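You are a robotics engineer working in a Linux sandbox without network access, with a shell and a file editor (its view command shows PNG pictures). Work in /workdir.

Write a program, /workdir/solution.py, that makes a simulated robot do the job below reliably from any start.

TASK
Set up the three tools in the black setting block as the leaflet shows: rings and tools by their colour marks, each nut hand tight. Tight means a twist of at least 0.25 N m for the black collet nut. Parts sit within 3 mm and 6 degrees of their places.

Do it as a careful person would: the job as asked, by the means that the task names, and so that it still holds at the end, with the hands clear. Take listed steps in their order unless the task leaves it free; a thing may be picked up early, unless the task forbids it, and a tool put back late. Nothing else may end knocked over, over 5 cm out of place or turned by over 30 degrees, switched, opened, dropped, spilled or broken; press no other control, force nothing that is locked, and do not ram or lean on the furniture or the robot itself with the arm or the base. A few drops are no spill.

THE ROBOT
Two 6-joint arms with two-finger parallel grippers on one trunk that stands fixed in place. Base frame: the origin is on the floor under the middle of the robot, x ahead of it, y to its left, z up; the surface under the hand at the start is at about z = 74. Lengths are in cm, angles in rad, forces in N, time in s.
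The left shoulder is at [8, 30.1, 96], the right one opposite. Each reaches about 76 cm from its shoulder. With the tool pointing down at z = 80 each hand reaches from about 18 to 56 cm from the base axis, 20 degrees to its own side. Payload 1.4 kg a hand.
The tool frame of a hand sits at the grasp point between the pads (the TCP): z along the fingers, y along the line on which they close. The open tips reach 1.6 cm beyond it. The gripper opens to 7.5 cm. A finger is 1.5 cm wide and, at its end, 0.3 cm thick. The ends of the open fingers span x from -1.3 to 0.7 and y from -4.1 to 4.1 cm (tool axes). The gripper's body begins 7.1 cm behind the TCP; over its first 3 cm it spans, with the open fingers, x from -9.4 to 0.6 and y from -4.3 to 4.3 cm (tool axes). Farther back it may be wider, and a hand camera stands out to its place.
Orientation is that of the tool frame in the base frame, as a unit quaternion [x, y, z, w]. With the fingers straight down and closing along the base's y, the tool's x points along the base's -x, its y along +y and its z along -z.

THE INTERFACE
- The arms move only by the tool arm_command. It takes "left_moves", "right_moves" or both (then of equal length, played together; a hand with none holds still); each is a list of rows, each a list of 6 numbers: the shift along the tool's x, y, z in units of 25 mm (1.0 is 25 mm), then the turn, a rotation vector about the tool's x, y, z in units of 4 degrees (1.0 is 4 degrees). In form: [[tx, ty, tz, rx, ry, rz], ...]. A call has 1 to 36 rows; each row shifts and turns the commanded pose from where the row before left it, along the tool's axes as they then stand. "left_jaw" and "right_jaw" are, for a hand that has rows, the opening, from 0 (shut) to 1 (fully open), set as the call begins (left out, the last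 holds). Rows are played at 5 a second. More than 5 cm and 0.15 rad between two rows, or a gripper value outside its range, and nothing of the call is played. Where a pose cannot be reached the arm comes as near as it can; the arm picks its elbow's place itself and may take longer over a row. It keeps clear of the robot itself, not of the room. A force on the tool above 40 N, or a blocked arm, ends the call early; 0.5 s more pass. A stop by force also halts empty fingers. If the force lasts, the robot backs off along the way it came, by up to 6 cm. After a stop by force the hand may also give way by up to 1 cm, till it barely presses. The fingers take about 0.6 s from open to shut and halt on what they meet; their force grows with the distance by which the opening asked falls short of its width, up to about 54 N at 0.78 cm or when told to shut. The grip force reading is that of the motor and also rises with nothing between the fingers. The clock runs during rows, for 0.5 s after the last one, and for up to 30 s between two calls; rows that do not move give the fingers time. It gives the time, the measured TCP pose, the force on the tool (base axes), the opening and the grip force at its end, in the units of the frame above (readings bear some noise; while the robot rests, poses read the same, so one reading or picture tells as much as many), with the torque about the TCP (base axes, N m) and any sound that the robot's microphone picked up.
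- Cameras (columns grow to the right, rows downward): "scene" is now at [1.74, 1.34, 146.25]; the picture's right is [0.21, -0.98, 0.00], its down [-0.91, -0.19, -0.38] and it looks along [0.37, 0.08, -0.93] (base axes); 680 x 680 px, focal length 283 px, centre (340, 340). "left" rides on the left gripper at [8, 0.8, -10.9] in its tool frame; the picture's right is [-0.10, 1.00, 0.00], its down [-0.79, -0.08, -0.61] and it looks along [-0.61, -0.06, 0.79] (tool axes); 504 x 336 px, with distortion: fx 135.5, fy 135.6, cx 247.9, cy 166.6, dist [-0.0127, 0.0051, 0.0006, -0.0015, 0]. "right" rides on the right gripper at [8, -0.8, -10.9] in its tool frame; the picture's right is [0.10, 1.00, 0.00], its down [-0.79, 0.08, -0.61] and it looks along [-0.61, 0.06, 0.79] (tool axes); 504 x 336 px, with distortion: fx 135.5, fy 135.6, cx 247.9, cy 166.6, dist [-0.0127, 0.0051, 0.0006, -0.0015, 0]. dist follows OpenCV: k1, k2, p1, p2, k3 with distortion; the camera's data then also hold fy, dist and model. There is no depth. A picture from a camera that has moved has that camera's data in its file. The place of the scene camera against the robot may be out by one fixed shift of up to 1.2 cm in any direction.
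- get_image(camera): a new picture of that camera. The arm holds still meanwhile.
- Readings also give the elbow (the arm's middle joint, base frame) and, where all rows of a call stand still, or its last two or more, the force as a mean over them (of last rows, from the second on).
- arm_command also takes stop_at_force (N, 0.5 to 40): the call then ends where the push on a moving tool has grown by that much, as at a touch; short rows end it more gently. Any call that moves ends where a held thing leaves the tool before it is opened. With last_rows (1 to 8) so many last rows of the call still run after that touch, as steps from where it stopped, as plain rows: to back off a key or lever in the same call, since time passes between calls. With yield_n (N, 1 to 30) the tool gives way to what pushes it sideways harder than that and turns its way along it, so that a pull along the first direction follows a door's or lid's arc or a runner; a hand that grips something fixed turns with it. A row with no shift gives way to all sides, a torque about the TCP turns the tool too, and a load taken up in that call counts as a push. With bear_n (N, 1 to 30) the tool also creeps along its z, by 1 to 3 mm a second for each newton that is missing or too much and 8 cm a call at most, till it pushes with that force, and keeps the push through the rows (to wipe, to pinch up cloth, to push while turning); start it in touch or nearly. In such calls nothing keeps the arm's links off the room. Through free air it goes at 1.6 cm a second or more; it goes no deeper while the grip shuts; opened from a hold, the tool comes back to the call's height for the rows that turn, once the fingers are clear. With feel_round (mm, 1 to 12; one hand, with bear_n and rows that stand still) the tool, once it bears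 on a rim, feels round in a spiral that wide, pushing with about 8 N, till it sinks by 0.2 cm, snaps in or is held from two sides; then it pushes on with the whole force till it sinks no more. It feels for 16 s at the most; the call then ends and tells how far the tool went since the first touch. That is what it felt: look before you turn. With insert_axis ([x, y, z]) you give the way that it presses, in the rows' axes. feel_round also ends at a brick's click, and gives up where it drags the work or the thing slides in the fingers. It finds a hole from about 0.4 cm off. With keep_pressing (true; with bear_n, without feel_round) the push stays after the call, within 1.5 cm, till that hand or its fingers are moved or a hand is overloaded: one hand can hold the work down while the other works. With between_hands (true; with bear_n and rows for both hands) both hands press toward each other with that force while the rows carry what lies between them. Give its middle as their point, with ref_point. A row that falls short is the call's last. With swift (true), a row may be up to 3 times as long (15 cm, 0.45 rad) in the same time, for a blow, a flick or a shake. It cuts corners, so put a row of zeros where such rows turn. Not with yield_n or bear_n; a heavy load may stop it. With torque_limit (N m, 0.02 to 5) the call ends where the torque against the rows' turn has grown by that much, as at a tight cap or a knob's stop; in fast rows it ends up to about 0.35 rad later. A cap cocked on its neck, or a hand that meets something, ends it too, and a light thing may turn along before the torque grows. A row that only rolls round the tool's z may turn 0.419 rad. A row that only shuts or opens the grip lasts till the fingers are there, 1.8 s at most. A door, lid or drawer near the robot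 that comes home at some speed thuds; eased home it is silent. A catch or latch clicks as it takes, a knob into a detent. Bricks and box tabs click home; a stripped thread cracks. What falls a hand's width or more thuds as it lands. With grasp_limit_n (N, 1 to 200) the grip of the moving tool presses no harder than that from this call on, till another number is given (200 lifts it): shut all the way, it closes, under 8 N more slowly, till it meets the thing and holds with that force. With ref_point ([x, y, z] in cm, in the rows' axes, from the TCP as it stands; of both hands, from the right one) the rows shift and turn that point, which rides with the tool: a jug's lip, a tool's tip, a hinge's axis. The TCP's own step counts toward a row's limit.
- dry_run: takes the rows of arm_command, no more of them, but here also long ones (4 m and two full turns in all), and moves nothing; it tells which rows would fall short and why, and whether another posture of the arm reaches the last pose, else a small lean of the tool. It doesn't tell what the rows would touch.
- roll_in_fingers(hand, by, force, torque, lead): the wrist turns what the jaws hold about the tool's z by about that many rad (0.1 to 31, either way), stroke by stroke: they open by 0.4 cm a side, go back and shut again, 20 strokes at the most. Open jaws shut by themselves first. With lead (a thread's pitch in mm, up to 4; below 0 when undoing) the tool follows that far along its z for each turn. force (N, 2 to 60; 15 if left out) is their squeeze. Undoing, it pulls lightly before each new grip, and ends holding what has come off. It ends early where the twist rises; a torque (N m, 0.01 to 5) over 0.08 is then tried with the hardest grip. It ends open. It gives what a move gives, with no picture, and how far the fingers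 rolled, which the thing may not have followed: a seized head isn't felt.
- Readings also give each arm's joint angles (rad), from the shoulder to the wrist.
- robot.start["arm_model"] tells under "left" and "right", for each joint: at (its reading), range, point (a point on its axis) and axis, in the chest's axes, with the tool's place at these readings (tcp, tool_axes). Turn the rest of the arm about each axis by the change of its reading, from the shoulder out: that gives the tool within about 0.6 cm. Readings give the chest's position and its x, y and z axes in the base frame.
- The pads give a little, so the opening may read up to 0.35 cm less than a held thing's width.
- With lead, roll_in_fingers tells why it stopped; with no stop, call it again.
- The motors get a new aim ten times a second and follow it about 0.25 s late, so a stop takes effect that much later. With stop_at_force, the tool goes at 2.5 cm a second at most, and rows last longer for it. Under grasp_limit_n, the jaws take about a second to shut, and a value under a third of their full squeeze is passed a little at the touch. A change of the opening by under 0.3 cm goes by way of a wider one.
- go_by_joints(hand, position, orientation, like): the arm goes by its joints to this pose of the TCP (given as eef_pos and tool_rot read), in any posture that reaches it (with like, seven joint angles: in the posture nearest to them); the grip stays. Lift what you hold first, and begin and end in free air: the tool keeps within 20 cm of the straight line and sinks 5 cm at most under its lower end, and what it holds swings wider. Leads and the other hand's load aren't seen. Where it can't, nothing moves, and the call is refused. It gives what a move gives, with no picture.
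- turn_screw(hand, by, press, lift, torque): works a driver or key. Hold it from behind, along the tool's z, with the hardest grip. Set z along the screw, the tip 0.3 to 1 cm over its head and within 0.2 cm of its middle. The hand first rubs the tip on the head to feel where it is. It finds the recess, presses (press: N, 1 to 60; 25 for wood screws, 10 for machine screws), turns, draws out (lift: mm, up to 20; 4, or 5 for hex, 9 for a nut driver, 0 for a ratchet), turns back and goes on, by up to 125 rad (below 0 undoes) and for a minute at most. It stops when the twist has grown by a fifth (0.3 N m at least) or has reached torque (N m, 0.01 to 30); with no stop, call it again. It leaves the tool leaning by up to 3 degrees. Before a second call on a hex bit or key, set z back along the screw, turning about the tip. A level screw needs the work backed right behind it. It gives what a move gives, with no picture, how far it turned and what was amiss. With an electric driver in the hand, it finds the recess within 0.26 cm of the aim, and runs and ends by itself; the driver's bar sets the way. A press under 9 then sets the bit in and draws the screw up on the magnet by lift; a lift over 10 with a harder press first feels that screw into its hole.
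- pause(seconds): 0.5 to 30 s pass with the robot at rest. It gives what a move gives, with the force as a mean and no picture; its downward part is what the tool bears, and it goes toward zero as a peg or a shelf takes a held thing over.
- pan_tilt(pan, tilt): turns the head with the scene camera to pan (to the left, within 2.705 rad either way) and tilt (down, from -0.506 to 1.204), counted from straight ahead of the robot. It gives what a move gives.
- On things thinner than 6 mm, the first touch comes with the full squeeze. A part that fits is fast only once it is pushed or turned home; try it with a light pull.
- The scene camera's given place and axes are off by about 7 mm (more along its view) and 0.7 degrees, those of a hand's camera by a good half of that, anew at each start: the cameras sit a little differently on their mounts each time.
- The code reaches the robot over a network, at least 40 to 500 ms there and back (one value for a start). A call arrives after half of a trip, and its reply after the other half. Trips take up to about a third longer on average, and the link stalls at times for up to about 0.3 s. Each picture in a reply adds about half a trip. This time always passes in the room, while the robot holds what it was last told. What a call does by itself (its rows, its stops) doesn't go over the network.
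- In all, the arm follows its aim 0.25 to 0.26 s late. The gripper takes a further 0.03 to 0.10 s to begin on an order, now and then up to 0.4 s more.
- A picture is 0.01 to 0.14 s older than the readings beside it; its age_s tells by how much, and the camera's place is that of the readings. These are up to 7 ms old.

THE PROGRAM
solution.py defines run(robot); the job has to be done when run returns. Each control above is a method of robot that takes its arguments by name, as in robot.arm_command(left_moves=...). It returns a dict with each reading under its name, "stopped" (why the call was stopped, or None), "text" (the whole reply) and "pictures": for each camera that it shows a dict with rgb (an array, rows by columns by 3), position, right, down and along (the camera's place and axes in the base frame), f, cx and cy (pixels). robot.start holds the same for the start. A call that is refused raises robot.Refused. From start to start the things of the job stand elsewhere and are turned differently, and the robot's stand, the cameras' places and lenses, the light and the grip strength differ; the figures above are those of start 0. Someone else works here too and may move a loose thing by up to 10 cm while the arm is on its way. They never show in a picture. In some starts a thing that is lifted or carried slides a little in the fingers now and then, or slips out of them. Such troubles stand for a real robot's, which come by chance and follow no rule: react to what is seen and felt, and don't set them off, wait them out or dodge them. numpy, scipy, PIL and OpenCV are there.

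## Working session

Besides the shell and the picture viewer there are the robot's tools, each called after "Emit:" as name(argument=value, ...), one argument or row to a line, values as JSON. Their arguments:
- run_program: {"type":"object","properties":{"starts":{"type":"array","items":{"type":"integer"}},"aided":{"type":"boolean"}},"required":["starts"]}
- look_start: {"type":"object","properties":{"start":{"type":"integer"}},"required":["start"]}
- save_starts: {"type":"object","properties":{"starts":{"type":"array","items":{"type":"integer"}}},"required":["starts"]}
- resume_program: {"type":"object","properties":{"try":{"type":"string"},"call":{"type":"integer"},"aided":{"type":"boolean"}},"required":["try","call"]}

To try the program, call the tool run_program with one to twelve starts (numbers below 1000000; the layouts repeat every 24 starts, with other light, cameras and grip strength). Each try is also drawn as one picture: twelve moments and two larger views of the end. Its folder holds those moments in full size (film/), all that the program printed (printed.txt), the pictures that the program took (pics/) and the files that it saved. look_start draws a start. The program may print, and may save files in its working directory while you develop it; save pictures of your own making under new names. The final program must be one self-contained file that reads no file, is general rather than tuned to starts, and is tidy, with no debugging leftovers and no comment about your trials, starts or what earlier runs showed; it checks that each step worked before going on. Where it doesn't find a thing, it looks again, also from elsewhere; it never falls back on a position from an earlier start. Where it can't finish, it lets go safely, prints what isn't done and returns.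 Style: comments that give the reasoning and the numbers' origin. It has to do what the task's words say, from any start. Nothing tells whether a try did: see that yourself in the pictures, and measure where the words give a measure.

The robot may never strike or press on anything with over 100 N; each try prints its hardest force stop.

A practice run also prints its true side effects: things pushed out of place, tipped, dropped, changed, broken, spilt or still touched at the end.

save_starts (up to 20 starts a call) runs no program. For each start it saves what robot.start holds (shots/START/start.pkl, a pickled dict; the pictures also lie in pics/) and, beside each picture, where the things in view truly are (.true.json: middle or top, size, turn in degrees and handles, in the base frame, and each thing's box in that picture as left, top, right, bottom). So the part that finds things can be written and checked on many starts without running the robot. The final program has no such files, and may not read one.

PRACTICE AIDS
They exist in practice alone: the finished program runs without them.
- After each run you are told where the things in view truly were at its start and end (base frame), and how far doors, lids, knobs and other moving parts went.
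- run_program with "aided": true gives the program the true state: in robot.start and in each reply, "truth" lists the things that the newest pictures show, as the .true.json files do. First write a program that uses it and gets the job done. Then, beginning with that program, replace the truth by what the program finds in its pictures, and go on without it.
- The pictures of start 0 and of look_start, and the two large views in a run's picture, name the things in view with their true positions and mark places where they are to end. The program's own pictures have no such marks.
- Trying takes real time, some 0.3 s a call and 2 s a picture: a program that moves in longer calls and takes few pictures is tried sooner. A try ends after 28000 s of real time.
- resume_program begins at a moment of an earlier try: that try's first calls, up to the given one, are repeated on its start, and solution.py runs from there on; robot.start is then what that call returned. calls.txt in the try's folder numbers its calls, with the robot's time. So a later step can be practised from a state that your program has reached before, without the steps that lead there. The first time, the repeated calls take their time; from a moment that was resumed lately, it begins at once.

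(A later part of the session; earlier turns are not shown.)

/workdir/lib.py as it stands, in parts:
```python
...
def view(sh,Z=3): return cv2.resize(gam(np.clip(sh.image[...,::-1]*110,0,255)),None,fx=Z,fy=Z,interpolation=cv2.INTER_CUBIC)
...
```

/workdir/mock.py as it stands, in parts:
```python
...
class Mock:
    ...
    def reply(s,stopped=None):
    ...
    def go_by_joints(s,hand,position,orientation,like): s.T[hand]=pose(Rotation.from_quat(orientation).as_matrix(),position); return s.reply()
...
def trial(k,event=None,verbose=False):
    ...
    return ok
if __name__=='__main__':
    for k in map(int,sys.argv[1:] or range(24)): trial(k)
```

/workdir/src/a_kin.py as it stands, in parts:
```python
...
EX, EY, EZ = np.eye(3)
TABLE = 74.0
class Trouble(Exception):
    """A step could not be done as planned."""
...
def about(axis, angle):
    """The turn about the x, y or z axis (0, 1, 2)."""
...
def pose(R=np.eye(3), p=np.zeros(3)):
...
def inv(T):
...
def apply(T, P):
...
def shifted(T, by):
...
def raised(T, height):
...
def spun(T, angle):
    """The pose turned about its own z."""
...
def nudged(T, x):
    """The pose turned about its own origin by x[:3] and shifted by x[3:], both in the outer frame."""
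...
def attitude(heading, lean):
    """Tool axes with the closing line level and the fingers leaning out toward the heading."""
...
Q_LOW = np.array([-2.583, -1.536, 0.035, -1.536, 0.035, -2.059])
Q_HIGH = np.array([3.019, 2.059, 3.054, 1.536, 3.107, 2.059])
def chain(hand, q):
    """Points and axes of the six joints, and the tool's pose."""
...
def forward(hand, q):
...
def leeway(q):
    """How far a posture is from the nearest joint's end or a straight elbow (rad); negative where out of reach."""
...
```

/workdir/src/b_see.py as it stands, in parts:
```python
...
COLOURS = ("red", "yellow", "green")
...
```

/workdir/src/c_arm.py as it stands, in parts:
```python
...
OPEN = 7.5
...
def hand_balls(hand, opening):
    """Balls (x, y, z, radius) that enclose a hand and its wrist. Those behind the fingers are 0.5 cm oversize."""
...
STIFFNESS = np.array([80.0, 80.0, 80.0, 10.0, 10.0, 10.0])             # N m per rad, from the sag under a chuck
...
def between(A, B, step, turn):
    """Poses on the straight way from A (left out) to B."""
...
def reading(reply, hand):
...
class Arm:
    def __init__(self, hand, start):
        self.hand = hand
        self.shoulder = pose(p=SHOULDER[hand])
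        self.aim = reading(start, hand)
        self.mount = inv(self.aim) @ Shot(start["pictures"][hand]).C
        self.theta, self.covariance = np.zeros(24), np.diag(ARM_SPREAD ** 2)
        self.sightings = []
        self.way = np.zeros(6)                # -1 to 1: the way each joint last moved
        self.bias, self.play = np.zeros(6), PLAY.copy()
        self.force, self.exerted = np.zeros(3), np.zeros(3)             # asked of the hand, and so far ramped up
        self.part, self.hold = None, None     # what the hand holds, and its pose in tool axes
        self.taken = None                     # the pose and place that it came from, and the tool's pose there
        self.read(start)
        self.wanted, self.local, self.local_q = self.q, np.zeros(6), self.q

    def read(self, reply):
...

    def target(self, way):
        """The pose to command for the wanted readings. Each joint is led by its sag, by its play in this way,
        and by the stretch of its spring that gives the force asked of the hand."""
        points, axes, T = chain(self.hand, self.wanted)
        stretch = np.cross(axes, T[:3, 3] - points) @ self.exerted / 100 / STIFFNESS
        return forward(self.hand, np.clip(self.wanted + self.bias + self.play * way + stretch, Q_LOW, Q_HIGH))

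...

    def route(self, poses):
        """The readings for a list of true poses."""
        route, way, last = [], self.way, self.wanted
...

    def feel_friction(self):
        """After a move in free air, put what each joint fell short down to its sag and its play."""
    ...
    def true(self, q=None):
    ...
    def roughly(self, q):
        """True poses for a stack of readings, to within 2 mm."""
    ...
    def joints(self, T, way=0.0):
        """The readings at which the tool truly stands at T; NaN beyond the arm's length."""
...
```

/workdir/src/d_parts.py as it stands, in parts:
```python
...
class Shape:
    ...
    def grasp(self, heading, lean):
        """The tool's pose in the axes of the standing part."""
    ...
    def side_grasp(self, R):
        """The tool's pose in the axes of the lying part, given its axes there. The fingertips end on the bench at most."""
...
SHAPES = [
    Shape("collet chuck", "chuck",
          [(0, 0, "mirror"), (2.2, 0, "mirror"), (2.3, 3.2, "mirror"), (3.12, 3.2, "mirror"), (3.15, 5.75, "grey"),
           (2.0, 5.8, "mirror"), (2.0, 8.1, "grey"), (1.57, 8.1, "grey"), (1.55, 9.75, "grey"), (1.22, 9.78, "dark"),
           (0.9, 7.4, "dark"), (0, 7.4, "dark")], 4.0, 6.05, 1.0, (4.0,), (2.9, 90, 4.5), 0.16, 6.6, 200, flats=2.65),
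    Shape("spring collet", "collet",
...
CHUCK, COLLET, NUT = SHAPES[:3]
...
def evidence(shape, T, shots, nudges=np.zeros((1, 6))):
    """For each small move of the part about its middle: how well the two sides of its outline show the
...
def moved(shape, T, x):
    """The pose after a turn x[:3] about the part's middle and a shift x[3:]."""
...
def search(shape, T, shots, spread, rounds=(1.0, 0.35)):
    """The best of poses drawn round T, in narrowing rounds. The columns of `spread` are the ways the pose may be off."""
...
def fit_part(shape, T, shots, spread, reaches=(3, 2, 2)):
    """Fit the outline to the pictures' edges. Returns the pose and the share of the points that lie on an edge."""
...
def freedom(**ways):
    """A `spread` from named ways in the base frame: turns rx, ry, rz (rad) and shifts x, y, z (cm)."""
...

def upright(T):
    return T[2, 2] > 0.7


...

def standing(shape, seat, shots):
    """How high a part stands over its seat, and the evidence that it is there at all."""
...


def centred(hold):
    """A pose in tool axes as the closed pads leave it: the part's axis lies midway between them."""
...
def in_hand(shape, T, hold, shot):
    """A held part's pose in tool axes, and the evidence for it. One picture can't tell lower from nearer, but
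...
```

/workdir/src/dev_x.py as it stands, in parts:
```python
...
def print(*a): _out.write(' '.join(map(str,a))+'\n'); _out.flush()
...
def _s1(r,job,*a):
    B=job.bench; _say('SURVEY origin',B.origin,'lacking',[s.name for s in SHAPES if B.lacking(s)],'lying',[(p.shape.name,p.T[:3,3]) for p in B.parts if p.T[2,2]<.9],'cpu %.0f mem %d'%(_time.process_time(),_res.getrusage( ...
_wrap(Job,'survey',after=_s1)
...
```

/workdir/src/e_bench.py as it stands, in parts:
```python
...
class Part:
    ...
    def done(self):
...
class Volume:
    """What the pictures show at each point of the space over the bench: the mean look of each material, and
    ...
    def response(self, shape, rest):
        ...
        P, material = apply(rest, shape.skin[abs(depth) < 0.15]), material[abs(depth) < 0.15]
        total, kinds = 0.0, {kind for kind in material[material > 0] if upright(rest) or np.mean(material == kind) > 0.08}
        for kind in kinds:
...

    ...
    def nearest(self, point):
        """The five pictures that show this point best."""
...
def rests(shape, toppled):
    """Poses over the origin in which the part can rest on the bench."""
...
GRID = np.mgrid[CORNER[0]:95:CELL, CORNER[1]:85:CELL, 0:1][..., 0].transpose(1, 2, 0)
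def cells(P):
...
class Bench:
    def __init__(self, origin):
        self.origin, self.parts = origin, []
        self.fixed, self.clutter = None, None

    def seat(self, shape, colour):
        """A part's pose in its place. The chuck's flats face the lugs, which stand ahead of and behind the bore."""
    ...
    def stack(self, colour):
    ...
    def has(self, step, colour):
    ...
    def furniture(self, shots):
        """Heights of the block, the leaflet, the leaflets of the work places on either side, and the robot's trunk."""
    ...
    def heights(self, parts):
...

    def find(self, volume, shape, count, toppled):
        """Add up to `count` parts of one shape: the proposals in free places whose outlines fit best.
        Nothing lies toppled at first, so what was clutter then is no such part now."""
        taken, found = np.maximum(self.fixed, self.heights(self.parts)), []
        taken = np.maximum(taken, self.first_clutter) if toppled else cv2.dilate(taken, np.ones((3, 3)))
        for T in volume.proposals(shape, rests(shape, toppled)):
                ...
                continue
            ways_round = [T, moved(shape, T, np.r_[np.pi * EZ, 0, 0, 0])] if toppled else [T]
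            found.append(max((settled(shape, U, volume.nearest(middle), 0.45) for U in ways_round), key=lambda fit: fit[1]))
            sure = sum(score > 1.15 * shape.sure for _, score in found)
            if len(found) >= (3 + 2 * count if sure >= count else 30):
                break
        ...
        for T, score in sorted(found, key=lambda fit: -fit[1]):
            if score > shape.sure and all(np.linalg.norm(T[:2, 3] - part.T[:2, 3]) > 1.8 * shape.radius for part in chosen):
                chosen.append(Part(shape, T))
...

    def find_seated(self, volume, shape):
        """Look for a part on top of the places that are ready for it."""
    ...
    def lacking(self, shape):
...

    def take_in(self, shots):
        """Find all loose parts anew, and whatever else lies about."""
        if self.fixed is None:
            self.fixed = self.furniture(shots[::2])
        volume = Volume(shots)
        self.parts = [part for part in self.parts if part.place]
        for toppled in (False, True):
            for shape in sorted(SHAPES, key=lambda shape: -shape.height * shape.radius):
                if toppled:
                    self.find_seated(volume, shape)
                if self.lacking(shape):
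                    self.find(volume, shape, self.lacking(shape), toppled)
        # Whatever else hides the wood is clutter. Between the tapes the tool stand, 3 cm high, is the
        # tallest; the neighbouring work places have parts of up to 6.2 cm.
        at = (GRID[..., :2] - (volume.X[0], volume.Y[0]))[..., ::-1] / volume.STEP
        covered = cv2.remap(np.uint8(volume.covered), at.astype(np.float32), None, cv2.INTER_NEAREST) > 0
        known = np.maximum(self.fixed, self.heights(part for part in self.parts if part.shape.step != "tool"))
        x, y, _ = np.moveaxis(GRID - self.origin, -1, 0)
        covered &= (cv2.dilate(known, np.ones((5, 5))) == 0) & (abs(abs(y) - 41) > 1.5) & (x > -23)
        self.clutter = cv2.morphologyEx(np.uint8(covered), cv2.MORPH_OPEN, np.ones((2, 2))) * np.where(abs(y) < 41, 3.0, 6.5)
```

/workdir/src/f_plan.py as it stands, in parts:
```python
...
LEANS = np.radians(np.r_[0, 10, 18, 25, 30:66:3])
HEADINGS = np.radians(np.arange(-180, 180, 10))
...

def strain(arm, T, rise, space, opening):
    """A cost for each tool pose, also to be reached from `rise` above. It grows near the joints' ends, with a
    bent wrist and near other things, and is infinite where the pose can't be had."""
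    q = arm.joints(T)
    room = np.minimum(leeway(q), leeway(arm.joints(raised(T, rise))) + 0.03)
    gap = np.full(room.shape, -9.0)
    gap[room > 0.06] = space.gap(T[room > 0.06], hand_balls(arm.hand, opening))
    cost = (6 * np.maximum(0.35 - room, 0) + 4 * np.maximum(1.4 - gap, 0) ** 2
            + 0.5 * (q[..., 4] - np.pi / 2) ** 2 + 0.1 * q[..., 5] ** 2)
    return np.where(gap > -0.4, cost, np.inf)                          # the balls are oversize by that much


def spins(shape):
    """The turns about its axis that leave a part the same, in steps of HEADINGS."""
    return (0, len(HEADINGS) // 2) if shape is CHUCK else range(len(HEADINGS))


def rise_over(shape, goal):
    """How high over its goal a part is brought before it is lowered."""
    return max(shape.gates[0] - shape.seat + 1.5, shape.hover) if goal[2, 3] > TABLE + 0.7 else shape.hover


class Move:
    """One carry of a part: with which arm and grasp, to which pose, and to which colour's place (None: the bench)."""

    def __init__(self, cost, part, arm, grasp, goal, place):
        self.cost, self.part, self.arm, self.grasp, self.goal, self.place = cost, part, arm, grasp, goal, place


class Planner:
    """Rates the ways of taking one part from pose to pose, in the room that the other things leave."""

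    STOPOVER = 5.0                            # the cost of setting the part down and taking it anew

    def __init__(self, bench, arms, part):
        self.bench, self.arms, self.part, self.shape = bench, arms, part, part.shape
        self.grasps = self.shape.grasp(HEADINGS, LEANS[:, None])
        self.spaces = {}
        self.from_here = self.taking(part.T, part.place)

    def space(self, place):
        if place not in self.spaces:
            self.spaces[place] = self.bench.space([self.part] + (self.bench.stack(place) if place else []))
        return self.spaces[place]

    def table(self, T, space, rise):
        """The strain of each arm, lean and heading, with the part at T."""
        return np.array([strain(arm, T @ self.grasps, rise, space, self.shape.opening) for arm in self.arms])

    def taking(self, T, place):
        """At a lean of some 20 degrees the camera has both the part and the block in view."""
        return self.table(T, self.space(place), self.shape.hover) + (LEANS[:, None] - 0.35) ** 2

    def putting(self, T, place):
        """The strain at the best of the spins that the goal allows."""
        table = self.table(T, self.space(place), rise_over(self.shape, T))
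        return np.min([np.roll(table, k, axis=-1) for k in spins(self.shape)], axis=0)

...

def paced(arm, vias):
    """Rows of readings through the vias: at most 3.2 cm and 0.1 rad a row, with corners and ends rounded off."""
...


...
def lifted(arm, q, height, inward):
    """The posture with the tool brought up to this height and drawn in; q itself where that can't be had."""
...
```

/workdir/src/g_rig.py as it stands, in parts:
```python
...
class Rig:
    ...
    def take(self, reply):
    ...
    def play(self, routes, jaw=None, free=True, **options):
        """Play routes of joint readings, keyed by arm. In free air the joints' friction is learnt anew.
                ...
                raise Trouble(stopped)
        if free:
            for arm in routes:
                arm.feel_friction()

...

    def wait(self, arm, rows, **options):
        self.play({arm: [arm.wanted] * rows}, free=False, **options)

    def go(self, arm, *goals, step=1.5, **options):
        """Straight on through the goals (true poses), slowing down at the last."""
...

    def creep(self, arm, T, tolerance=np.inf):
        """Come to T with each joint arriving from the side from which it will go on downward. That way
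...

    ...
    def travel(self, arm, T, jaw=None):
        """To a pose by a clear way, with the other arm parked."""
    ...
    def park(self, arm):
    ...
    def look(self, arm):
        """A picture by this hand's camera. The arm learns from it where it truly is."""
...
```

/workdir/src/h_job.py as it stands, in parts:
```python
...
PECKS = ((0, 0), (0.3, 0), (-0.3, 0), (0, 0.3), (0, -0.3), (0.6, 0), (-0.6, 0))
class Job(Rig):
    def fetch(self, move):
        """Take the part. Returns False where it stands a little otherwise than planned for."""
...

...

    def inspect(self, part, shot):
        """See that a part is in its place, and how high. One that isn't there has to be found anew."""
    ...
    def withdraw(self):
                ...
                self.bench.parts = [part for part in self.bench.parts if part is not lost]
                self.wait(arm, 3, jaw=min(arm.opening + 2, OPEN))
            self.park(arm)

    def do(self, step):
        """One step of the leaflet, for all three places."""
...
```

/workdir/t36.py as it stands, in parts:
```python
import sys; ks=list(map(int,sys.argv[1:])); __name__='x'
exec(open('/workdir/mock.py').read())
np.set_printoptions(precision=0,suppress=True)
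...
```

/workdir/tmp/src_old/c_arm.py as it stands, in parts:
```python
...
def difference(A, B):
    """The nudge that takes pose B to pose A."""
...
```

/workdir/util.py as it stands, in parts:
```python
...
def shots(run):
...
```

```bash
cd /workdir && cat > ed.py <<'E'
def sub(path, a, b, n=1):
    path='/workdir/src/'+path; s=open(path).read(); assert s.count(a)==n,(path,a[:60],s.count(a)); open(path,'w').write(s.replace(a,b))
def cut(path, a, b, new):
    path='/workdir/src/'+path; s=open(path).read(); assert s.count(a)==1,(path,a,s.count(a)); i=s.index(a); j=s.index(b,i+1) if b else len(s); open(path,'w').write(s[:i]+new+s[j:])
E
python3 - <<'E'
from ed import *
p='d_parts.py'
cut(p,'def upright(T):','def standing(','''def lies(T):
    return abs(T[2, 2]) < 0.7


def settled(shape, T, shots, doubt):
    """A resting part's pose, fitted from a guess that is off by about `doubt` (cm), and the evidence
    for it, counted so that 1 is enough."""
    ways = dict(x=doubt, y=doubt, rz=0.3 * doubt) if lies(T) else dict(x=doubt, y=doubt)
    T, score = search(shape, T, shots, freedom(**ways))
    if score > 0.7 * shape.sure:
        if shape is CHUCK and not lies(T):
            turns = spun(T, np.radians(np.arange(-90, 90, 10)))
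            T, ways["rz"] = max(turns, key=lambda U: evidence(shape, U, shots)[0][0]), 0.3
        T, share = fit_part(shape, T, shots, 0.6 * freedom(**ways))
        score = max(score, evidence(shape, T, shots)[0][0])
        if lies(T):                           # only the finer edges tell its head from its foot
            return T, (score + share) / 2 / max(shape.sure, 0.3)
    return T, score / shape.sure


def ways_round(shape, T):
    """The poses that look much like T: a lying part end for end, a collet that has fallen on its head."""
    if lies(T) or shape is COLLET:
        return [T, moved(shape, T, np.r_[np.pi * (EZ if lies(T) else EY), 0, 0, 0])]
    return [T]


''')
p='e_bench.py'
sub(p,'if upright(rest) or np.mean(material == kind) > 0.08}','if np.mean(material == kind) > 0.08 * lies(rest)}')
sub(p,'''            ways_round = [T, moved(shape, T, np.r_[np.pi * EZ, 0, 0, 0])] if toppled else [T]
            found.append(max((settled(shape, U, volume.nearest(middle), 0.45) for U in ways_round), key=lambda fit: fit[1]))
            sure = sum(score > 1.15 * shape.sure for _, score in found)
''','''            found.append(max((settled(shape, U, volume.nearest(middle), 0.45) for U in ways_round(shape, T)),
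                             key=lambda fit: fit[1]))
            sure = sum(score > 1.15 for _, score in found)
''')
sub(p,'if score > shape.sure and all(','if score > 1 and all(')
sub(p,'''        self.fixed, self.clutter = None, None
''','''        self.fixed, self.clutter, self.first_clutter = None, None, None  # heights, as plan views
''')
sub(p,'np.maximum(taken, self.first_clutter) if toppled','np.maximum(taken, self.first_clutter or 0.0) if toppled') if 0 else None
cut(p,'    def take_in(self',None,'''    def take_in(self, shots):
        """Find all loose parts anew, and whatever else lies about."""
        if self.fixed is None:
            self.fixed = self.furniture(shots[::2])
        volume = Volume(shots)
        self.parts = [part for part in self.parts if part.place]
        shapes = sorted(SHAPES, key=lambda shape: -shape.height * shape.radius)
        for shape in filter(self.lacking, shapes):
            self.find(volume, shape, toppled=False)
        if self.first_clutter is None:
            self.first_clutter = self.unexplained(volume)
        for shape in filter(self.lacking, shapes):
            self.find_seated(volume, shape)
            if self.lacking(shape):
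                self.find(volume, shape, toppled=True)
        self.clutter = self.unexplained(volume)

    def unexplained(self, volume):
        """The heights of whatever else hides the wood. Between the tapes the tool stand, 3 cm high, is the
        tallest; the neighbouring work places have parts of up to 6.2 cm."""
        at = (GRID[..., :2] - (volume.X[0], volume.Y[0]))[..., ::-1] / volume.STEP
        covered = cv2.remap(np.uint8(volume.covered), at.astype(np.float32), None, cv2.INTER_NEAREST) > 0
        known = np.maximum(self.fixed, self.heights(part for part in self.parts if lies(part.T) or not part.shape.slim))
        x, y, _ = np.moveaxis(GRID - self.origin, -1, 0)
        covered &= (cv2.dilate(known, np.ones((5, 5))) == 0) & (abs(abs(y) - 41) > 1.5) & (x > -23)
        return cv2.morphologyEx(np.uint8(covered), cv2.MORPH_OPEN, np.ones((2, 2))) * np.where(abs(y) < 41, 3.0, 6.5)
''')
sub(p,'''    def find(self, volume, shape, count, toppled):
        """Add up to `count` parts of one shape: the proposals in free places whose outlines fit best.
        Nothing lies toppled at first, so what was clutter then is no such part now."""
        taken, found = np.maximum(self.fixed, self.heights(self.parts)), []
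''','''    def find(self, volume, shape, toppled):
        """Add the lacking parts of one shape: the proposals in free places whose outlines fit best.
        Parts topple only in the course of the work, so what was clutter at first is no toppled part."""
        count, taken, found = self.lacking(shape), np.maximum(self.fixed, self.heights(self.parts)), []
''')

p='c_arm.py'
sub(p,'''        self.part, self.hold = None, None     # what the hand holds, and its pose in tool axes
        self.taken = None                     # the pose and place that it came from, and the tool's pose there
''','''        self.part, self.hold = None, None     # what the hand holds, and its pose in tool axes
        self.widths = None                    # the least and the most that it can measure between the pads
        self.taken = None                     # the pose and place that it came from, and the tool's pose there
        self.failed = []                      # tool poses at which a grasp has come to nothing
''')
cut(p,'    def target(self, way):','    def route(self','''    def holds(self, margin):
        return self.widths[0] - margin < self.opening < self.widths[1] + margin

    def stretch(self, q, force):
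        """How far each joint's spring is stretched when the hand exerts this force."""
        points, axes, T = chain(self.hand, q)
        return np.cross(axes, T[:3, 3] - points) @ force / 100 / STIFFNESS

    def target(self, way):
        """The pose to command for the wanted readings. Each joint is led by its sag, by its play in this way,
        and by the stretch that gives the force asked of the hand."""
        lead = self.bias + self.play * way + self.stretch(self.wanted, self.exerted)
        return forward(self.hand, np.clip(self.wanted + lead, Q_LOW, Q_HIGH))

    def commands(self, route):
        """Commanded poses, from the present one on, for as much of a route as one call holds. That much is
        taken off the route."""
        poses = [self.aim]
        while route and len(poses) < 33:
            self.way = np.clip(self.way + (route[0] - self.wanted) / 0.0015, -1, 1)
            self.exerted = self.exerted + np.clip(self.force - self.exerted, -2.0, 2.0)    # 2 N a row is gentle
            self.wanted = route.pop(0)
            poses += between(poses[-1], self.target(self.way), 4.8, 0.145)      # just within a row's limits
        return poses

''')

p='f_plan.py'
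cut(p,'def strain(','def spins(','''def strain(arm, T, rise, space, opening):
    """A cost for each tool pose, also to be reached from `rise` above. It grows near the joints' ends, with a
    bent wrist and near other things. It is infinite where the pose can't be had or one finger is below the other."""
    level, costs = abs(T[..., 2, 1]) < 0.08, np.full(T.shape[:-2], np.inf)
    T = T[level]
    q = arm.joints(T)
    room = np.minimum(leeway(q), leeway(arm.joints(raised(T, rise))) + 0.03)
    gap = np.full(room.shape, -9.0)
    gap[room > 0.06] = space.gap(T[room > 0.06], hand_balls(arm.hand, opening))
    cost = (6 * np.maximum(0.35 - room, 0) + 4 * np.maximum(1.4 - gap, 0) ** 2
            + 0.5 * (q[..., 4] - np.pi / 2) ** 2 + 0.1 * q[..., 5] ** 2)
    costs[level] = np.where(gap > -0.4, cost, np.inf)                  # the balls are oversize by that much
    return costs


''')
cut(p,'def rise_over(','def paced(','''def rise_over(shape, goal):
    """How high over its goal a part is brought before it is lowered."""
    return max(shape.gates[0] - shape.seat + 1.8, shape.hover) if goal[2, 3] > TABLE + 0.7 else shape.hover


def skewed(shape, T, skew):
    """A lying part's pose once pads that close askew have turned it about its waist."""
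    waist = pose(p=shape.lying[2] * EZ)
    return nudged(T @ waist, np.r_[skew * EZ, 0, 0, 0]) @ inv(waist)


class Move:
    """One carry of a part: with which arm and grasp, to which pose, and to which colour's place (None: the bench)."""

    def __init__(self, cost, part, arm, grasp, goal, place):
        self.cost, self.part, self.arm, self.grasp, self.goal, self.place = cost, part, arm, grasp, goal, place
        self.skew, self.opening, self.widths = 0.0, part.shape.opening, (part.shape.width,) * 2

    def grip(self):
        """The tool's pose at the part."""
        return skewed(self.part.shape, self.part.T, self.skew) @ self.grasp


def cheapest(moves):
    return min(moves, key=lambda move: move.cost)


class Planner:
    """Rates the ways of taking one part from pose to pose, in the room that the other things leave.
    Its tables have an entry for each arm and grasp; the last axis runs round the part in steps of HEADINGS."""

    STOPOVER = 5.0                            # the cost of setting the part down and taking it anew

    def __init__(self, bench, arms, part):
        self.bench, self.arms, self.part, self.shape = bench, arms, part, part.shape
        self.grasps, self.spaces = self.all_grasps(), {}
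        self.from_here = self.taking(part.T, part.place)
        for costs, arm in zip(self.from_here, arms):                    # what has failed is tried another way
            for G in arm.failed:
                costs += 2.0 * (np.abs(part.T @ self.grasps - G)[..., :3, :] < (0.45, 0.45, 0.45, 2.5)).all(axis=(-1, -2))

    def all_grasps(self):
        return self.shape.grasp(HEADINGS, LEANS[:, None])

    def space(self, place):
        if place not in self.spaces:
            self.spaces[place] = self.bench.space([self.part] + (self.bench.stack(place) if place else []))
        return self.spaces[place]

    def table(self, T, space, rise, opening=None):
        """The strain of each arm and grasp, with the part at T."""
        return np.array([strain(arm, T @ self.grasps, rise, space, opening or self.shape.opening) for arm in self.arms])

    def taking(self, T, place):
        """At a lean of some 20 degrees the camera has both the part and the block in view. The more the
        hand leans, the more a heavy part bends the wrist."""
        return self.table(T, self.space(place), self.shape.hover) + (1 + self.shape.weight / 4) * (LEANS[:, None] - 0.35) ** 2

    def putting(self, T, place):
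        """The strain at the best of the spins that the goal allows."""
        table = self.table(T, self.space(place), rise_over(self.shape, T))
        return np.min([np.roll(table, k, axis=-1) for k in spins(self.shape)], axis=0)

    def move(self, costs, goal, place):
        arm, lean, heading = np.unravel_index(np.argmin(costs), costs.shape)
        return Move(costs.min(), self.part, self.arms[arm], self.grasps[lean, heading], goal, place)

    def on_bench(self, poses, radius):
        """These poses (given over the origin), at up to eight free patches of that radius before the block."""
        ahead = GRID[..., 0] - self.bench.origin[0]
        free = self.space(None).away[..., 0] * (ahead > radius - 22) * (ahead < 0)
        for k in range(8):
            at = np.unravel_index(np.argmax(np.minimum(free, radius + 4) - 0.06 * abs(GRID[..., 1])), free.shape)
            if k == 0 or free[at] > radius + 2:
                yield from ((shifted(T, GRID[at]), None) for T in poses)
            free = free * (np.linalg.norm(GRID - GRID[at], axis=-1) > 6)

    def stood_up(self, turns):
        return self.on_bench(pose(about(2, np.radians(turns)), TABLE * EZ), self.shape.radius)

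    def laid_down(self):
        return self.on_bench(rests(self.shape, toppled=True), max(self.shape.radius, self.shape.height / 2))

    def ends(self, colour):
        """The poses and places that this planner's grasps can take the part to."""
        return [(self.bench.seat(self.shape, colour), colour)]

    def stopovers(self):
        """Where the part can wait for another grasp: on the bench, or, a tool, in an empty chuck."""
        if self.shape.step == "tool":
            yield from ((self.bench.seat(self.shape, colour), colour) for colour in COLOURS
                        if any(part.shape is NUT for part in self.bench.stack(colour)[-1:]))
        if not self.shape.slim:
            yield from self.stood_up([0, 60, -60] if self.shape is CHUCK else [0])

    def detour(self, colour):
        """The best move to a stopover on the way to this colour's place."""
        last = np.min([self.putting(*end) for end in self.ends(colour)], axis=0)
        moves = [self.move(last + np.inf, None, None)]
        for T, place in self.stopovers():
            costs = self.from_here + self.putting(T, place) + self.STOPOVER
            if place != colour and costs.min() < cheapest(moves).cost:
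                moves.append(self.move(costs + (self.taking(T, place) + last).min(), T, place))
        return cheapest(moves)

    def toward(self, colour):
        """The next move toward this colour's place."""
        direct = cheapest(self.move(self.from_here + self.putting(*end), *end) for end in self.ends(colour))
        return direct if direct.cost < self.STOPOVER + 1 else cheapest([direct, self.detour(colour)])

    def walled_in(self):
        """Whether the chucks, once set up, will be in the way of taking this part."""
        now, later = (self.table(self.part.T, self.bench.space([self.part], built), self.shape.hover) for built in (False, True))
        return later.min() > now.min() + 3


class Righter(Planner):
    """For a part that lies on its side. It is taken across its waist and stood up by turning the hand; where
    the wrist can't turn that way, it is first laid down another way round. The pads may close askew and
    turn it as they do."""

    SLANTS = np.radians(np.tile(np.arange(40, 141, 10), 2))             # of the fingers against the part's axis
    SKEWS = np.radians([0, 15, -15, 30, -30, 45, -45])

    def all_grasps(self):
        either_way = about(2, np.repeat((0, np.pi), len(self.SLANTS) // 2))     # the camera toward its foot or its head
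        return pose(about(2, HEADINGS)) @ self.shape.side_grasp(attitude(0.0, self.SLANTS) @ either_way)[:, None]

    def span(self, skew):
        """The opening at which the fingers, 1.8 cm wide there, just pass the part."""
        return 2 * self.shape.radius / np.cos(skew) + 1.8 * np.tan(abs(skew))

    def askew(self, T):
        return np.array([self.table(skewed(self.shape, T, skew), self.space(None), self.shape.hover, min(self.span(skew) + 1.6, OPEN))
                         + 3 * skew ** 2 for skew in self.SKEWS if self.span(skew) < OPEN - 1.1])

    def taking(self, T, place):
        return self.askew(T).min(axis=0)

    def putting(self, T, place):
        steep = np.where(self.SLANTS < 1.6, 4 * np.maximum(self.SLANTS - 1.05, 0) ** 2, np.inf)
        return super().putting(T, place) + (0 if lies(T) else steep[:, None])

    def move(self, costs, goal, place):
        move, shape = super().move(costs, goal, place), self.shape
        move.skew = self.SKEWS[np.argmin(self.here.reshape(len(self.here), -1)[:, np.argmin(costs)])]
        move.opening, move.widths = min(self.span(move.skew) + 1.6, OPEN), (2 * min(shape.radius, shape.flats), 2 * shape.radius)
        return move

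    def ends(self, colour):
        """A chuck is stood on the bench first: the fingers would meet the lugs, and its flats have yet to be seen."""
        return list(self.stood_up(np.arange(-90, 90, 30))) if self.shape is CHUCK else super().ends(colour)

    def stopovers(self):
        return self.laid_down()


class Tipper(Planner):
    """For a part that stands on its head: it is taken like a standing one, and laid on its side."""

    def all_grasps(self):
        return pose(about(1, np.pi), self.shape.height * EZ) @ super().all_grasps()

    def ends(self, colour):
        return list(self.laid_down())

    def stopovers(self):
        return ()


def planner_for(bench, arms, part):
    return (Righter if lies(part.T) else Planner if part.T[2, 2] > 0 else Tipper)(bench, arms, part)


def next_move(bench, arms, step):
    """The move to make next in this step of the leaflet, or None when the step is done."""
    todo = [colour for colour in COLOURS if not bench.has(step, colour)]
    if not todo:
        return None
    empty = [colour for colour in COLOURS if not bench.stack(colour)]
    if empty:                                 # what stands behind the block is fetched while it still can be
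        for part in sorted(bench.parts, key=lambda part: part.shape is CHUCK):
            planner = planner_for(bench, arms, part) if not part.place and part.T[0, 3] > bench.origin[0] else None
            if planner and planner.walled_in():
                move = cheapest(map(planner.toward, empty)) if part.shape is CHUCK else planner.detour(part.shape.colour or "yellow")
                if np.isfinite(move.cost):
                    return move
    planners = [planner_for(bench, arms, part) for part in bench.parts if part.shape.step == step and not part.done]
    moves = {(i, j): planner.toward(colour) for i, planner in enumerate(planners)
             for j, colour in enumerate(todo)
             if planner.shape.colour in (None, colour) and all(part.done or part is planner.part for part in bench.stack(colour))}
    costs = np.full((len(planners), len(todo)), 999.0)
    for pair, move in moves.items():
        costs[pair] = min(move.cost, 99)
    shared_out = [moves[pair] for pair in zip(*linear_sum_assignment(costs)) if costs[pair] < 99]
    if not shared_out:
        raise Trouble("no %s in sight and reach for the %s place" % (step, todo[0]))
    # A tool that has to wait in another's chuck goes first, and on from there at once.
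    return min(shared_out, key=lambda move: move.cost - 50 * any(
        place not in (None, move.part.shape.colour or place) for place in (move.place, move.part.place)))


''')
sub(p,'''    def all_grasps(self):
        either_way''','''    def __init__(self, bench, arms, part):
        super().__init__(bench, arms, part)
        self.here = self.askew(part.T)

    def all_grasps(self):
        either_way''')

p='g_rig.py'
cut(p,'''        if free:
            for arm in routes:''','    def wait(self','''        for arm in routes if free else ():
            if np.linalg.norm(difference(arm.true(arm.wanted), arm.true())[3:]) > 3.0:      # it trails by 1.5 cm at most
                self.regain()
                raise Trouble("the %s hand has met something" % arm.hand)
            arm.feel_friction()

    def by_joints(self, arm, T):
        """Command a pose in one move. Tells whether the robot took the order."""
        try:
            self.take(self.robot.go_by_joints(
                hand=arm.hand, position=T[:3, 3].tolist(), like=np.insert(arm.q, 2, 0).tolist(),
                orientation=Rotation.from_matrix(T[:3, :3]).as_quat().tolist()))
        except self.robot.Refused:
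            return False
        arm.aim = T
        return True

    def regain(self):
        """Rows count from the pose last commanded, and after a stop that is known only roughly. Sending each
        arm to where it stands, or failing that a little out and up, makes it known again."""
        for arm in self.arms:
            arm.force = arm.exerted = arm.force * (arm.opening > 0.3)
            arm.aim, arm.wanted = reading(self.reply, arm.hand), arm.q
            any(self.by_joints(arm, T) for T in shifted(arm.target(0.0), np.outer((0, 3), EX + EZ)))
            arm.wanted = arm.q

''')
sub(p,'''    def creep(self, arm''','''    def lift(self, arm, T):
        """A short way up to T. An arm that ends a call of rows 0.21 rad behind its command counts as blocked,
        and far out it trails that much when it has lifted a chuck. There it goes by its joints."""
        q = arm.route([T])[0]
        if np.abs(arm.stretch(q, arm.force)).sum() < 0.14 or T[2, 3] < arm.true()[2, 3]:
            return self.go(arm, T, step=1.0, free=False)
        arm.way, arm.wanted, arm.exerted = np.sign(q - arm.wanted), q, arm.force
        stopped = self.reply["stopped"] if self.by_joints(arm, arm.target(arm.way)) else "the lift was refused"
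        if stopped:
            self.regain()
            raise Trouble(stopped)

    def creep(self, arm''')

p='h_job.py'
cut(p,'    def fetch(self, move):','    def inspect(','''    def see_again(self, arm, part):
        """Fit a part anew from over it; where that is unsure, as behind the block, also from 7 cm higher."""
        fits, over = [settled(part.shape, part.T, [self.look(arm)], 0.35)], arm.wanted
        if fits[0][1] < 1:
            self.play({arm: paced(arm, [over, lifted(arm, over, arm.true()[2, 3] + 7, 0)])})
            fits.append(settled(part.shape, part.T, [self.look(arm)], 0.35))
            self.play({arm: paced(arm, [arm.wanted, over])})
        T, score = max(fits, key=lambda fit: fit[1])
        if score < (1.0 if part.shape is CHUCK else 0.7):               # a chuck's evidence is faint anyway
            raise Trouble("the %s isn't where it was seen" % part.shape.name)
        return T

    def fetch(self, move):
        """Take the part. Returns False where it stands a little otherwise than planned for."""
        arm, part, shape = move.arm, move.part, move.part.shape
        arm.failed.append(move.grip())        # till it has worked
        self.travel(arm, raised(move.grip(), shape.hover), move.opening)
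        self.creep(arm, raised(move.grip(), shape.hover))
        if part.place and shape is not CHUCK:
            self.look(arm)
        else:
            before, part.T = part.T, self.see_again(arm, part)
            d = difference(part.T, before)
            if np.linalg.norm(d[3:]) > 1.0 or np.linalg.norm(d[:3]) > 0.25:
                arm.failed.pop()
                return False
        G = move.grip()
        self.go(arm, raised(G, shape.hover - 0.7), G)
        short = np.linalg.norm(difference(G, arm.true())[3:])
        if short > 1.3:                       # friction leaves it 0.6 cm short at most
            raise Trouble("the fingers have come down on something by the %s" % shape.name)
        if short > 0.25:
            self.creep(arm, G, 0.2)
        self.wait(arm, 8, jaw=0, grasp_limit_n=shape.squeeze)
        arm.widths = move.widths
        if not arm.holds(0.45):
            self.bench.parts.remove(part)
            raise Trouble("the fingers missed the %s" % shape.name)
        arm.failed.pop()
        part.T = skewed(shape, part.T, move.skew)
        arm.part, arm.hold, arm.taken = part, centred(inv(arm.true()) @ part.T), (part.T, part.place, arm.true())
        arm.force, part.place, part.home = shape.weight * EZ, None, False
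        self.lift(arm, raised(G, rise_over(shape, part.T)))
        return True

    def check_hold(self, arm):
        if not arm.holds(0.6):
            raise Trouble("the %s has slipped from the fingers" % arm.part.shape.name)

    def bring(self, arm, goal, place):
        """Carry the part to over its goal, and see there how it lies in the fingers. Returns the goal, turned
        about its axis to where the arm has the least strain."""
        shape, rise = arm.part.shape, rise_over(arm.part.shape, goal)
        goals = spun(goal, HEADINGS[list(spins(shape))])
        space = self.bench.space([arm.part] + (self.bench.stack(place) if place else []))
        for _ in range(3):
            self.check_hold(arm)
            costs = strain(arm, goals @ inv(arm.hold), rise, space, shape.opening)
            if np.isinf(costs.min()):
                raise Trouble("the %s can't be put down as it is held" % shape.name)
            goal, before = goals[np.argmin(costs)], arm.hold
            self.travel(arm, raised(goal @ inv(arm.hold), rise))
            self.creep(arm, raised(goal @ inv(arm.hold), rise))
            self.check_hold(arm)
            shot = self.look(arm)
            arm.hold = in_hand(shape, arm.true(), arm.hold, shot)[0]
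            if np.linalg.norm(difference(arm.hold, before)[:3]) < 0.1:
                break
        return goal

    def sink(self, arm, aim, height):
        """Lower the part to this height over the aim, and tell how high it has stayed. The soft arm trails by
        up to 0.4 cm, and presses only 8 N for each cm."""
        self.go(arm, raised(aim @ inv(arm.hold), height), step=0.6, free=False)
        self.check_hold(arm)
        return (arm.true() @ arm.hold)[2, 3] - aim[2, 3]

    def enter(self, arm, aim, gate):
        """Get the part past a height at which it may catch. Where it does, it is lifted and tried a little
        aside. Returns the aim that has worked, or None."""
        across = arm.true()[:3, 1] * (1, 1, 0)
        for ahead, aside in PECKS:
            entry = shifted(aim, ahead * np.cross(across, EZ) + aside * across)
            self.lift(arm, raised(entry @ inv(arm.hold), gate + 0.7))
            self.creep(arm, raised(entry @ inv(arm.hold), gate + 0.5), 0.12)
            if self.sink(arm, entry, gate - 1.0) < gate - 0.55:
                return entry
        return None

    def lower(self, arm, goal, place):
        """Lower the part gate by gate, and tell whether it can be let go. Past the first gate it can't
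        stray any more, and often finds its way home better without the fingers."""
        shape, aim = arm.part.shape, goal
        into_stand = [2.5] if shape.slim and not lies(goal) else []
        for k, gate in enumerate([gate - shape.seat for gate in shape.gates] if place else into_stand):
            aim = self.enter(arm, aim, gate)
            if aim is None and k == 0:
                self.lift(arm, raised(goal @ inv(arm.hold), rise_over(shape, goal)))
            if aim is None:
                return k > 0
        # The fingertips would reach the chuck's nose before a collet is home; it drops the last 0.5 cm.
        end = 0.5 if place and shape is COLLET else -0.1
        twists = (0, 0.1, -0.1, 0.2, -0.2, 0.3, -0.3) if place and shape is CHUCK else (0,)      # till its flats pass the lugs
        for twist, urge in [(0, 0)] + [(twist, 0.4) for twist in twists]:
            if self.sink(arm, spun(aim, twist), end - urge) < end + 0.45:
                break
        return True

    def let_go(self, arm):
        """Hand the weight over, let the arm's springs relax so that it doesn't jump, open, and rise."""
        part, arm.force = arm.part, np.zeros(3)
        self.go(arm, arm.true(), free=False)
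        self.wait(arm, 3, jaw=arm.widths[1] + 2)
        arm.part = None
        self.go(arm, raised(arm.true(), part.shape.hover))

''')
sub(p,'''                self.wait(arm, 3, jaw=min(arm.opening + 2, OPEN))
            self.park(arm)
''','''                self.wait(arm, 3, jaw=arm.opening + 2)
            if arm.true()[2, 3] < TABLE + 15:   # a part that has slipped may stand or lie anywhere near
                self.play({arm: paced(arm, [arm.wanted, lifted(arm, arm.wanted, TABLE + 16, 0)])})
            self.park(arm)
''')
E
./mk.sh && sed -i 's/p.T\[2,2\]<.9/p.T[2,2]<.9/' src/dev_x.py && export OMP_NUM_THREADS=1 && (python3 mock.py 0 1 2 3 4 5 6 7 8 9 10 11 > tmp/o1 2>&1 & python3 mock.py 12 13 14 15 16 17 18 19 20 21 22 23 > tmp/o2 2>&1; wait); cat tmp/o1 tmp/o2 | cut -c1-220
```

```text
0 OK 390 calls 49 grips sim 1070 cpu 17 {'hand': (0.1, 11), 'arm': (4.7, 137)} 
1 OK 372 calls 48 grips sim 1009 cpu 15 {'hand': (0.1, 11), 'arm': (4.5, 27)} 
2 OK 376 calls 50 grips sim 1029 cpu 16 {'hand': (0.1, 11), 'arm': (2.4, 90)} 
3 OK 397 calls 55 grips sim 1085 cpu 16 {'hand': (0.1, 11), 'arm': (4.1, 94)} 
4 OK 384 calls 50 grips sim 1054 cpu 15 {'hand': (0.1, 11), 'arm': (8.1, 109)} 
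5 OK 408 calls 56 grips sim 1118 cpu 16 {'hand': (0.1, 22), 'arm': (6.5, 52)} 
6 OK 403 calls 54 grips sim 1092 cpu 17 {'hand': (0.1, 11), 'arm': (4.9, 132)} 
7 OK 419 calls 63 grips sim 1113 cpu 17 {'hand': (0.1, 11), 'arm': (7.5, 283)} 
8 OK 380 calls 50 grips sim 1058 cpu 17 {'hand': (0.1, 11), 'arm': (3.9, 152)} 
9 OK 392 calls 53 grips sim 1038 cpu 17 {'hand': (0.1, 22), 'arm': (6.0, 102)} 
10 OK 381 calls 50 grips sim 1043 cpu 16 {'hand': (0.1, 11), 'arm': (4.5, 149)} 
11 OK 377 calls 49 grips sim 1043 cpu 17 {'hand': (0.1, 25), 'arm': (1.8, 75)} 
12 OK 438 calls 64 grips sim 1164 cpu 18 {'hand': (0.1, 22), 'arm': (6.2, 16)} 
13 OK 384 calls 49 grips sim 1089 cpu 17 {'hand': (0.1, 11), 'arm': (1.6, 331)} 
14 OK 402 calls 56 grips sim 1095 cpu 16 {'hand': (0.1, 11), 'arm': (2.0, 90)} 
15 OK 420 calls 63 grips sim 1133 cpu 17 {'hand': (0.1, 25), 'arm': (5.9, 137)} 
16 OK 399 calls 55 grips sim 1110 cpu 16 {'hand': (0.1, 26), 'arm': (0.3, 139)} 
17 OK 400 calls 54 grips sim 1070 cpu 16 {'hand': (0.1, 25), 'arm': (2.8, 132)} 
18 OK 397 calls 55 grips sim 1088 cpu 16 {'hand': (0.1, 11), 'arm': (7.4, 330)} 
19 OK 392 calls 55 grips sim 1045 cpu 16 {'hand': (0.1, 26), 'arm': (7.0, 340)} 
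20 OK 412 calls 57 grips sim 1110 cpu 19 {'hand': (0.1, 23), 'arm': (6.6, 222)} 
21 OK 403 calls 54 grips sim 1082 cpu 17 {'hand': (0.1, 11), 'arm': (8.6, 203)} 
22 OK 383 calls 49 grips sim 1075 cpu 17 {'hand': (0.1, 11), 'arm': (0.0, 347)} 
23 OK 384 calls 49 grips sim 1074 cpu 18 {'hand': (0.1, 11), 'arm': (0.6, 264)} 
```

```bash
cd /workdir && cat > t50.py <<'E'
"""mock with one injected topple: t50.py step seed.."""
import sys
args=sys.argv[1:]; src=open('/workdir/mock.py').read().split("if __name__")[0]; exec(src)
def settled(shape,T,shots,doubt):
    mid=lambda U:apply(U,shape.height/2*EZ)
    p=min((p for p in M.W.parts if p.shape is shape),key=lambda p:np.linalg.norm(mid(p.T)-mid(T)))
    if np.linalg.norm(mid(p.T)-mid(T))>1.5: return T,0.
    return (p.T.copy() if shape is CHUCK or p.T[2,2]<.7 else pose(T[:3,:3],p.T[:3,3])),2.
_jaw=Mock.jaw
def jaw(s,h,w):
    T=s.T[h]; held=s.held[h]
    if not held and w<s.op[h]:
        for p in s.W.parts:
            if lies(p.T):
                c=apply(inv(T)@p.T,p.shape.lying[2]*EZ)
                if np.linalg.norm(c-p.shape.pad)<1.2:
                    a=np.arctan2(np.cross(p.T[:3,1],T[:3,1])[2],p.T[:3,1]@T[:3,1]); a=(a+np.pi/2)%np.pi-np.pi/2
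                    p.T=skewed(p.shape,p.T,a); s.held[h]=(p,inv(T)@p.T); s.op[h]=2*p.shape.radius-.1; s.lifts+=1; return
    _jaw(s,h,w)
    if held and not s.held[h]:
        p=held[0]
        if lies(p.T):
            m=apply(p.T,p.shape.height/2*EZ); hd=np.arctan2(p.T[1,2],p.T[0,2]); p.T=shifted(pose(about(2,hd))@rests(p.shape,True)[0],m*(1,1,0))
        elif p.shape is CHUCK and not p.place and s.op[h]>6.5: p.T=spun(p.T,rng.uniform(0,3))
Mock.jaw=jaw
_f=Job.fetch; LOG=[]
def fetch(job,m):
    if m.part.T[2,2]<.7:
        G=m.grip(); LOG.append('%s c%.1f sk%.0f sl%.0f->%s'%(m.arm.hand[0],m.cost,np.degrees(m.skew),np.degrees(np.arccos(-m.grasp[2,2])),m.place or ('lie' if lies(m.goal) else 'up')))
    return _f(job,m)
Job.fetch=fetch
step=args[0]
for seed in map(int,args[1:]):
    rng=np.random.default_rng(seed); done=[]; LOG.clear(); skip=[rng.integers(3)]; seen=[]
    def event(s,h,p):
        if done or p.shape.step!=step.replace('inv','') or p.T[2,3]<77.5: return False
        if p not in seen: seen.append(p)
        if len(seen)<=skip[0]: return False
        taken=cv2.dilate(np.maximum(s.W.fixed,s.W.heights([x for x in s.W.parts if x is not p])),np.ones((3,3)))
        for _ in range(300):
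            c=np.r_[p.T[:2,3]+rng.normal(0,5,2),0]
            T=shifted(pose(about(2,rng.uniform(0,6.3)))@rests(p.shape,True)[0],c)
            if 'inv' in step: T=pose(about(1,np.pi),c+77.4*EZ)
            if not taken[cells(apply(T,p.shape.skin))].any() and c[0]>s.W.origin[0]-22: break
        p.T=T; done.append(1); LOG.append('%s at %s hd %.0f:'%(p.shape.name.split()[-1],np.round(c[:2]),np.degrees(np.arctan2(T[1,2],T[0,2])))); return True
    out=io.StringIO()
    with contextlib.redirect_stdout(out): ok=trial(seed%24,event)
    o=out.getvalue().replace('Looking again: the held thing left the tool','').strip()
    print(seed,'OK' if ok else 'FAIL',' | '.join(LOG[:6]),o[o.index('cpu'):][:60 if ok and 'Looking' not in o else 330],flush=True)
E
export OMP_NUM_THREADS=1; (python3 t50.py chuck $(seq 0 11) > tmp/o1 2>&1 & python3 t50.py tool $(seq 12 23) > tmp/o2 2>&1; wait); cat tmp/o1 tmp/o2 | cut -c1-330
```

```text
0 OK chuck at [51. 54.] hd 6: | l c6.6 sk0 sl100->lie | l c1.0 sk0 sl40->up cpu 23 {'hand': (0.1, 11), 'arm': (4.7, 178)}
1 OK chuck at [31. 27.] hd 119: | l c5.4 sk0 sl100->lie | r c0.2 sk0 sl40->up cpu 22 {'hand': (0.1, 11), 'arm': (1.2, 71)}
2 OK chuck at [55.  9.] hd 1: | l c11.0 sk0 sl130->lie | l c3.0 sk0 sl50->up cpu 21 {'hand': (0.1, 11), 'arm': (2.4, 131)}
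3 OK chuck at [45. 21.] hd 41: | r c10.0 sk0 sl140->lie | l c0.8 sk0 sl40->up cpu 23 {'hand': (0.1, 11), 'arm': (3.7, 86)}
4 OK chuck at [42. 31.] hd 155: | l c2.0 sk0 sl40->up cpu 22 {'hand': (0.1, 11), 'arm': (3.2, 60)}
5 OK chuck at [37. 14.] hd 157: | r c3.5 sk0 sl40->up cpu 21 {'hand': (0.1, 22), 'arm': (1.5, 69)}
6 OK chuck at [46. 33.] hd -117: | l c0.9 sk0 sl40->up cpu 21 {'hand': (0.1, 11), 'arm': (4.9, 165)}
7 FAIL chuck at [76. 41.] hd 81: cpu 21 {'hand': (0.1, 11), 'arm': (9,)} ng again: no chuck in sight and reach for the green place | Looking again: no chuck in sight and reach for the green place | Looking again: no chuck in sight and reach for the green place | Looking again: no chuck in sight and reach for the green place | Lo
8 OK chuck at [55. 22.] hd 158: | l c0.2 sk0 sl40->up cpu 21 {'hand': (0.1, 11), 'arm': (3.9, 183)}
9 OK chuck at [61. 16.] hd -49: | l c7.8 sk0 sl120->lie | l c2.3 sk0 sl50->up cpu 24 {'hand': (0.1, 22), 'arm': (6.0, 141)}
10 OK chuck at [59. 17.] hd -80: | l c8.0 sk0 sl110->lie | l c0.7 sk0 sl40->up cpu 22 {'hand': (0.1, 11), 'arm': (2.0, 82)}
11 OK chuck at [51. 31.] hd 10: | l c5.5 sk0 sl90->lie | r c0.3 sk0 sl40->up cpu 27 {'hand': (0.1, 26), 'arm': (1.8, 114)}
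12 FAIL finder at [ 76. -22.] hd -118: cpu 30 {'hand': (0.1, 22), 'arm': (6.2, 16)} the held thing left the tool | Looking again: no tool in sight and reach for the green place | Looking again: no tool in sight and reach for the green place | Looking again: no tool in sight and reach for the green place | Looking again: no tool 
13 OK drill at [ 38. -28.] hd 94: | r c0.8 sk0 sl70->red cpu 19 {'hand': (0.1, 11), 'arm': (1.6, 331)}
14 OK finder at [ 58. -39.] hd -50: | r c6.2 sk0 sl120->lie | l c0.6 sk0 sl60->green cpu 22 {'hand': (0.1, 11), 'arm': (2.0, 90)}
15 FAIL countersink at [ 76. -38.] hd 16: cpu 28 {'hand': (0.1, 25), 'arm': (5.9, 137)}  left the tool | Looking again: no tool in sight and reach for the yellow place | Looking again: no tool in sight and reach for the yellow place | Looking again: no tool in sight and reach for the yellow place | Looking again: no tool in sigh
16 OK finder at [ 71. -35.] hd -44: | r c14.1 sk30 sl130->lie | l c0.6 sk0 sl60->green cpu 22 {'hand': (0.1, 26), 'arm': (0.3, 139)}
17 OK finder at [ 61. -20.] hd 133: | r c2.4 sk0 sl60->green cpu 19 {'hand': (0.1, 25), 'arm': (2.8, 132)}
18 OK drill at [ 57. -28.] hd 30: | r c6.2 sk0 sl130->lie | l c0.7 sk0 sl70->red cpu 21 {'hand': (0.1, 11), 'arm': (5.4, 380)}
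19 FAIL countersink at [ 81. -23.] hd 22: cpu 26 {'hand': (0.1, 26), 'arm': (7.0, 340)}  left the tool | Looking again: no tool in sight and reach for the yellow place | Looking again: no tool in sight and reach for the yellow place | Looking again: no tool in sight and reach for the yellow place | Looking again: no tool in sigh
20 OK drill at [ 65. -29.] hd 36: | r c6.3 sk0 sl130->lie | l c0.7 sk0 sl70->red cpu 22 {'hand': (0.1, 23), 'arm': (5.4, 393)}
21 OK drill at [ 69. -32.] hd 32: | r c6.9 sk-15 sl130->lie | l c0.9 sk0 sl70->red cpu 21 {'hand': (0.1, 11), 'arm': (7.4, 369)}
22 OK countersink at [ 38. -41.] hd -53: | r c0.4 sk0 sl70->yellow cpu 19 {'hand': (0.1, 11), 'arm': (0.0, 347)}
23 FAIL countersink at [60. 15.] hd 41: cpu 27 {'hand': (0.1, 11), 'arm': (0.6, 264)}  left the tool | Looking again: no tool in sight and reach for the yellow place | Looking again: no tool in sight and reach for the yellow place | Looking again: no tool in sight and reach for the yellow place | Looking again: no tool in sight 
```

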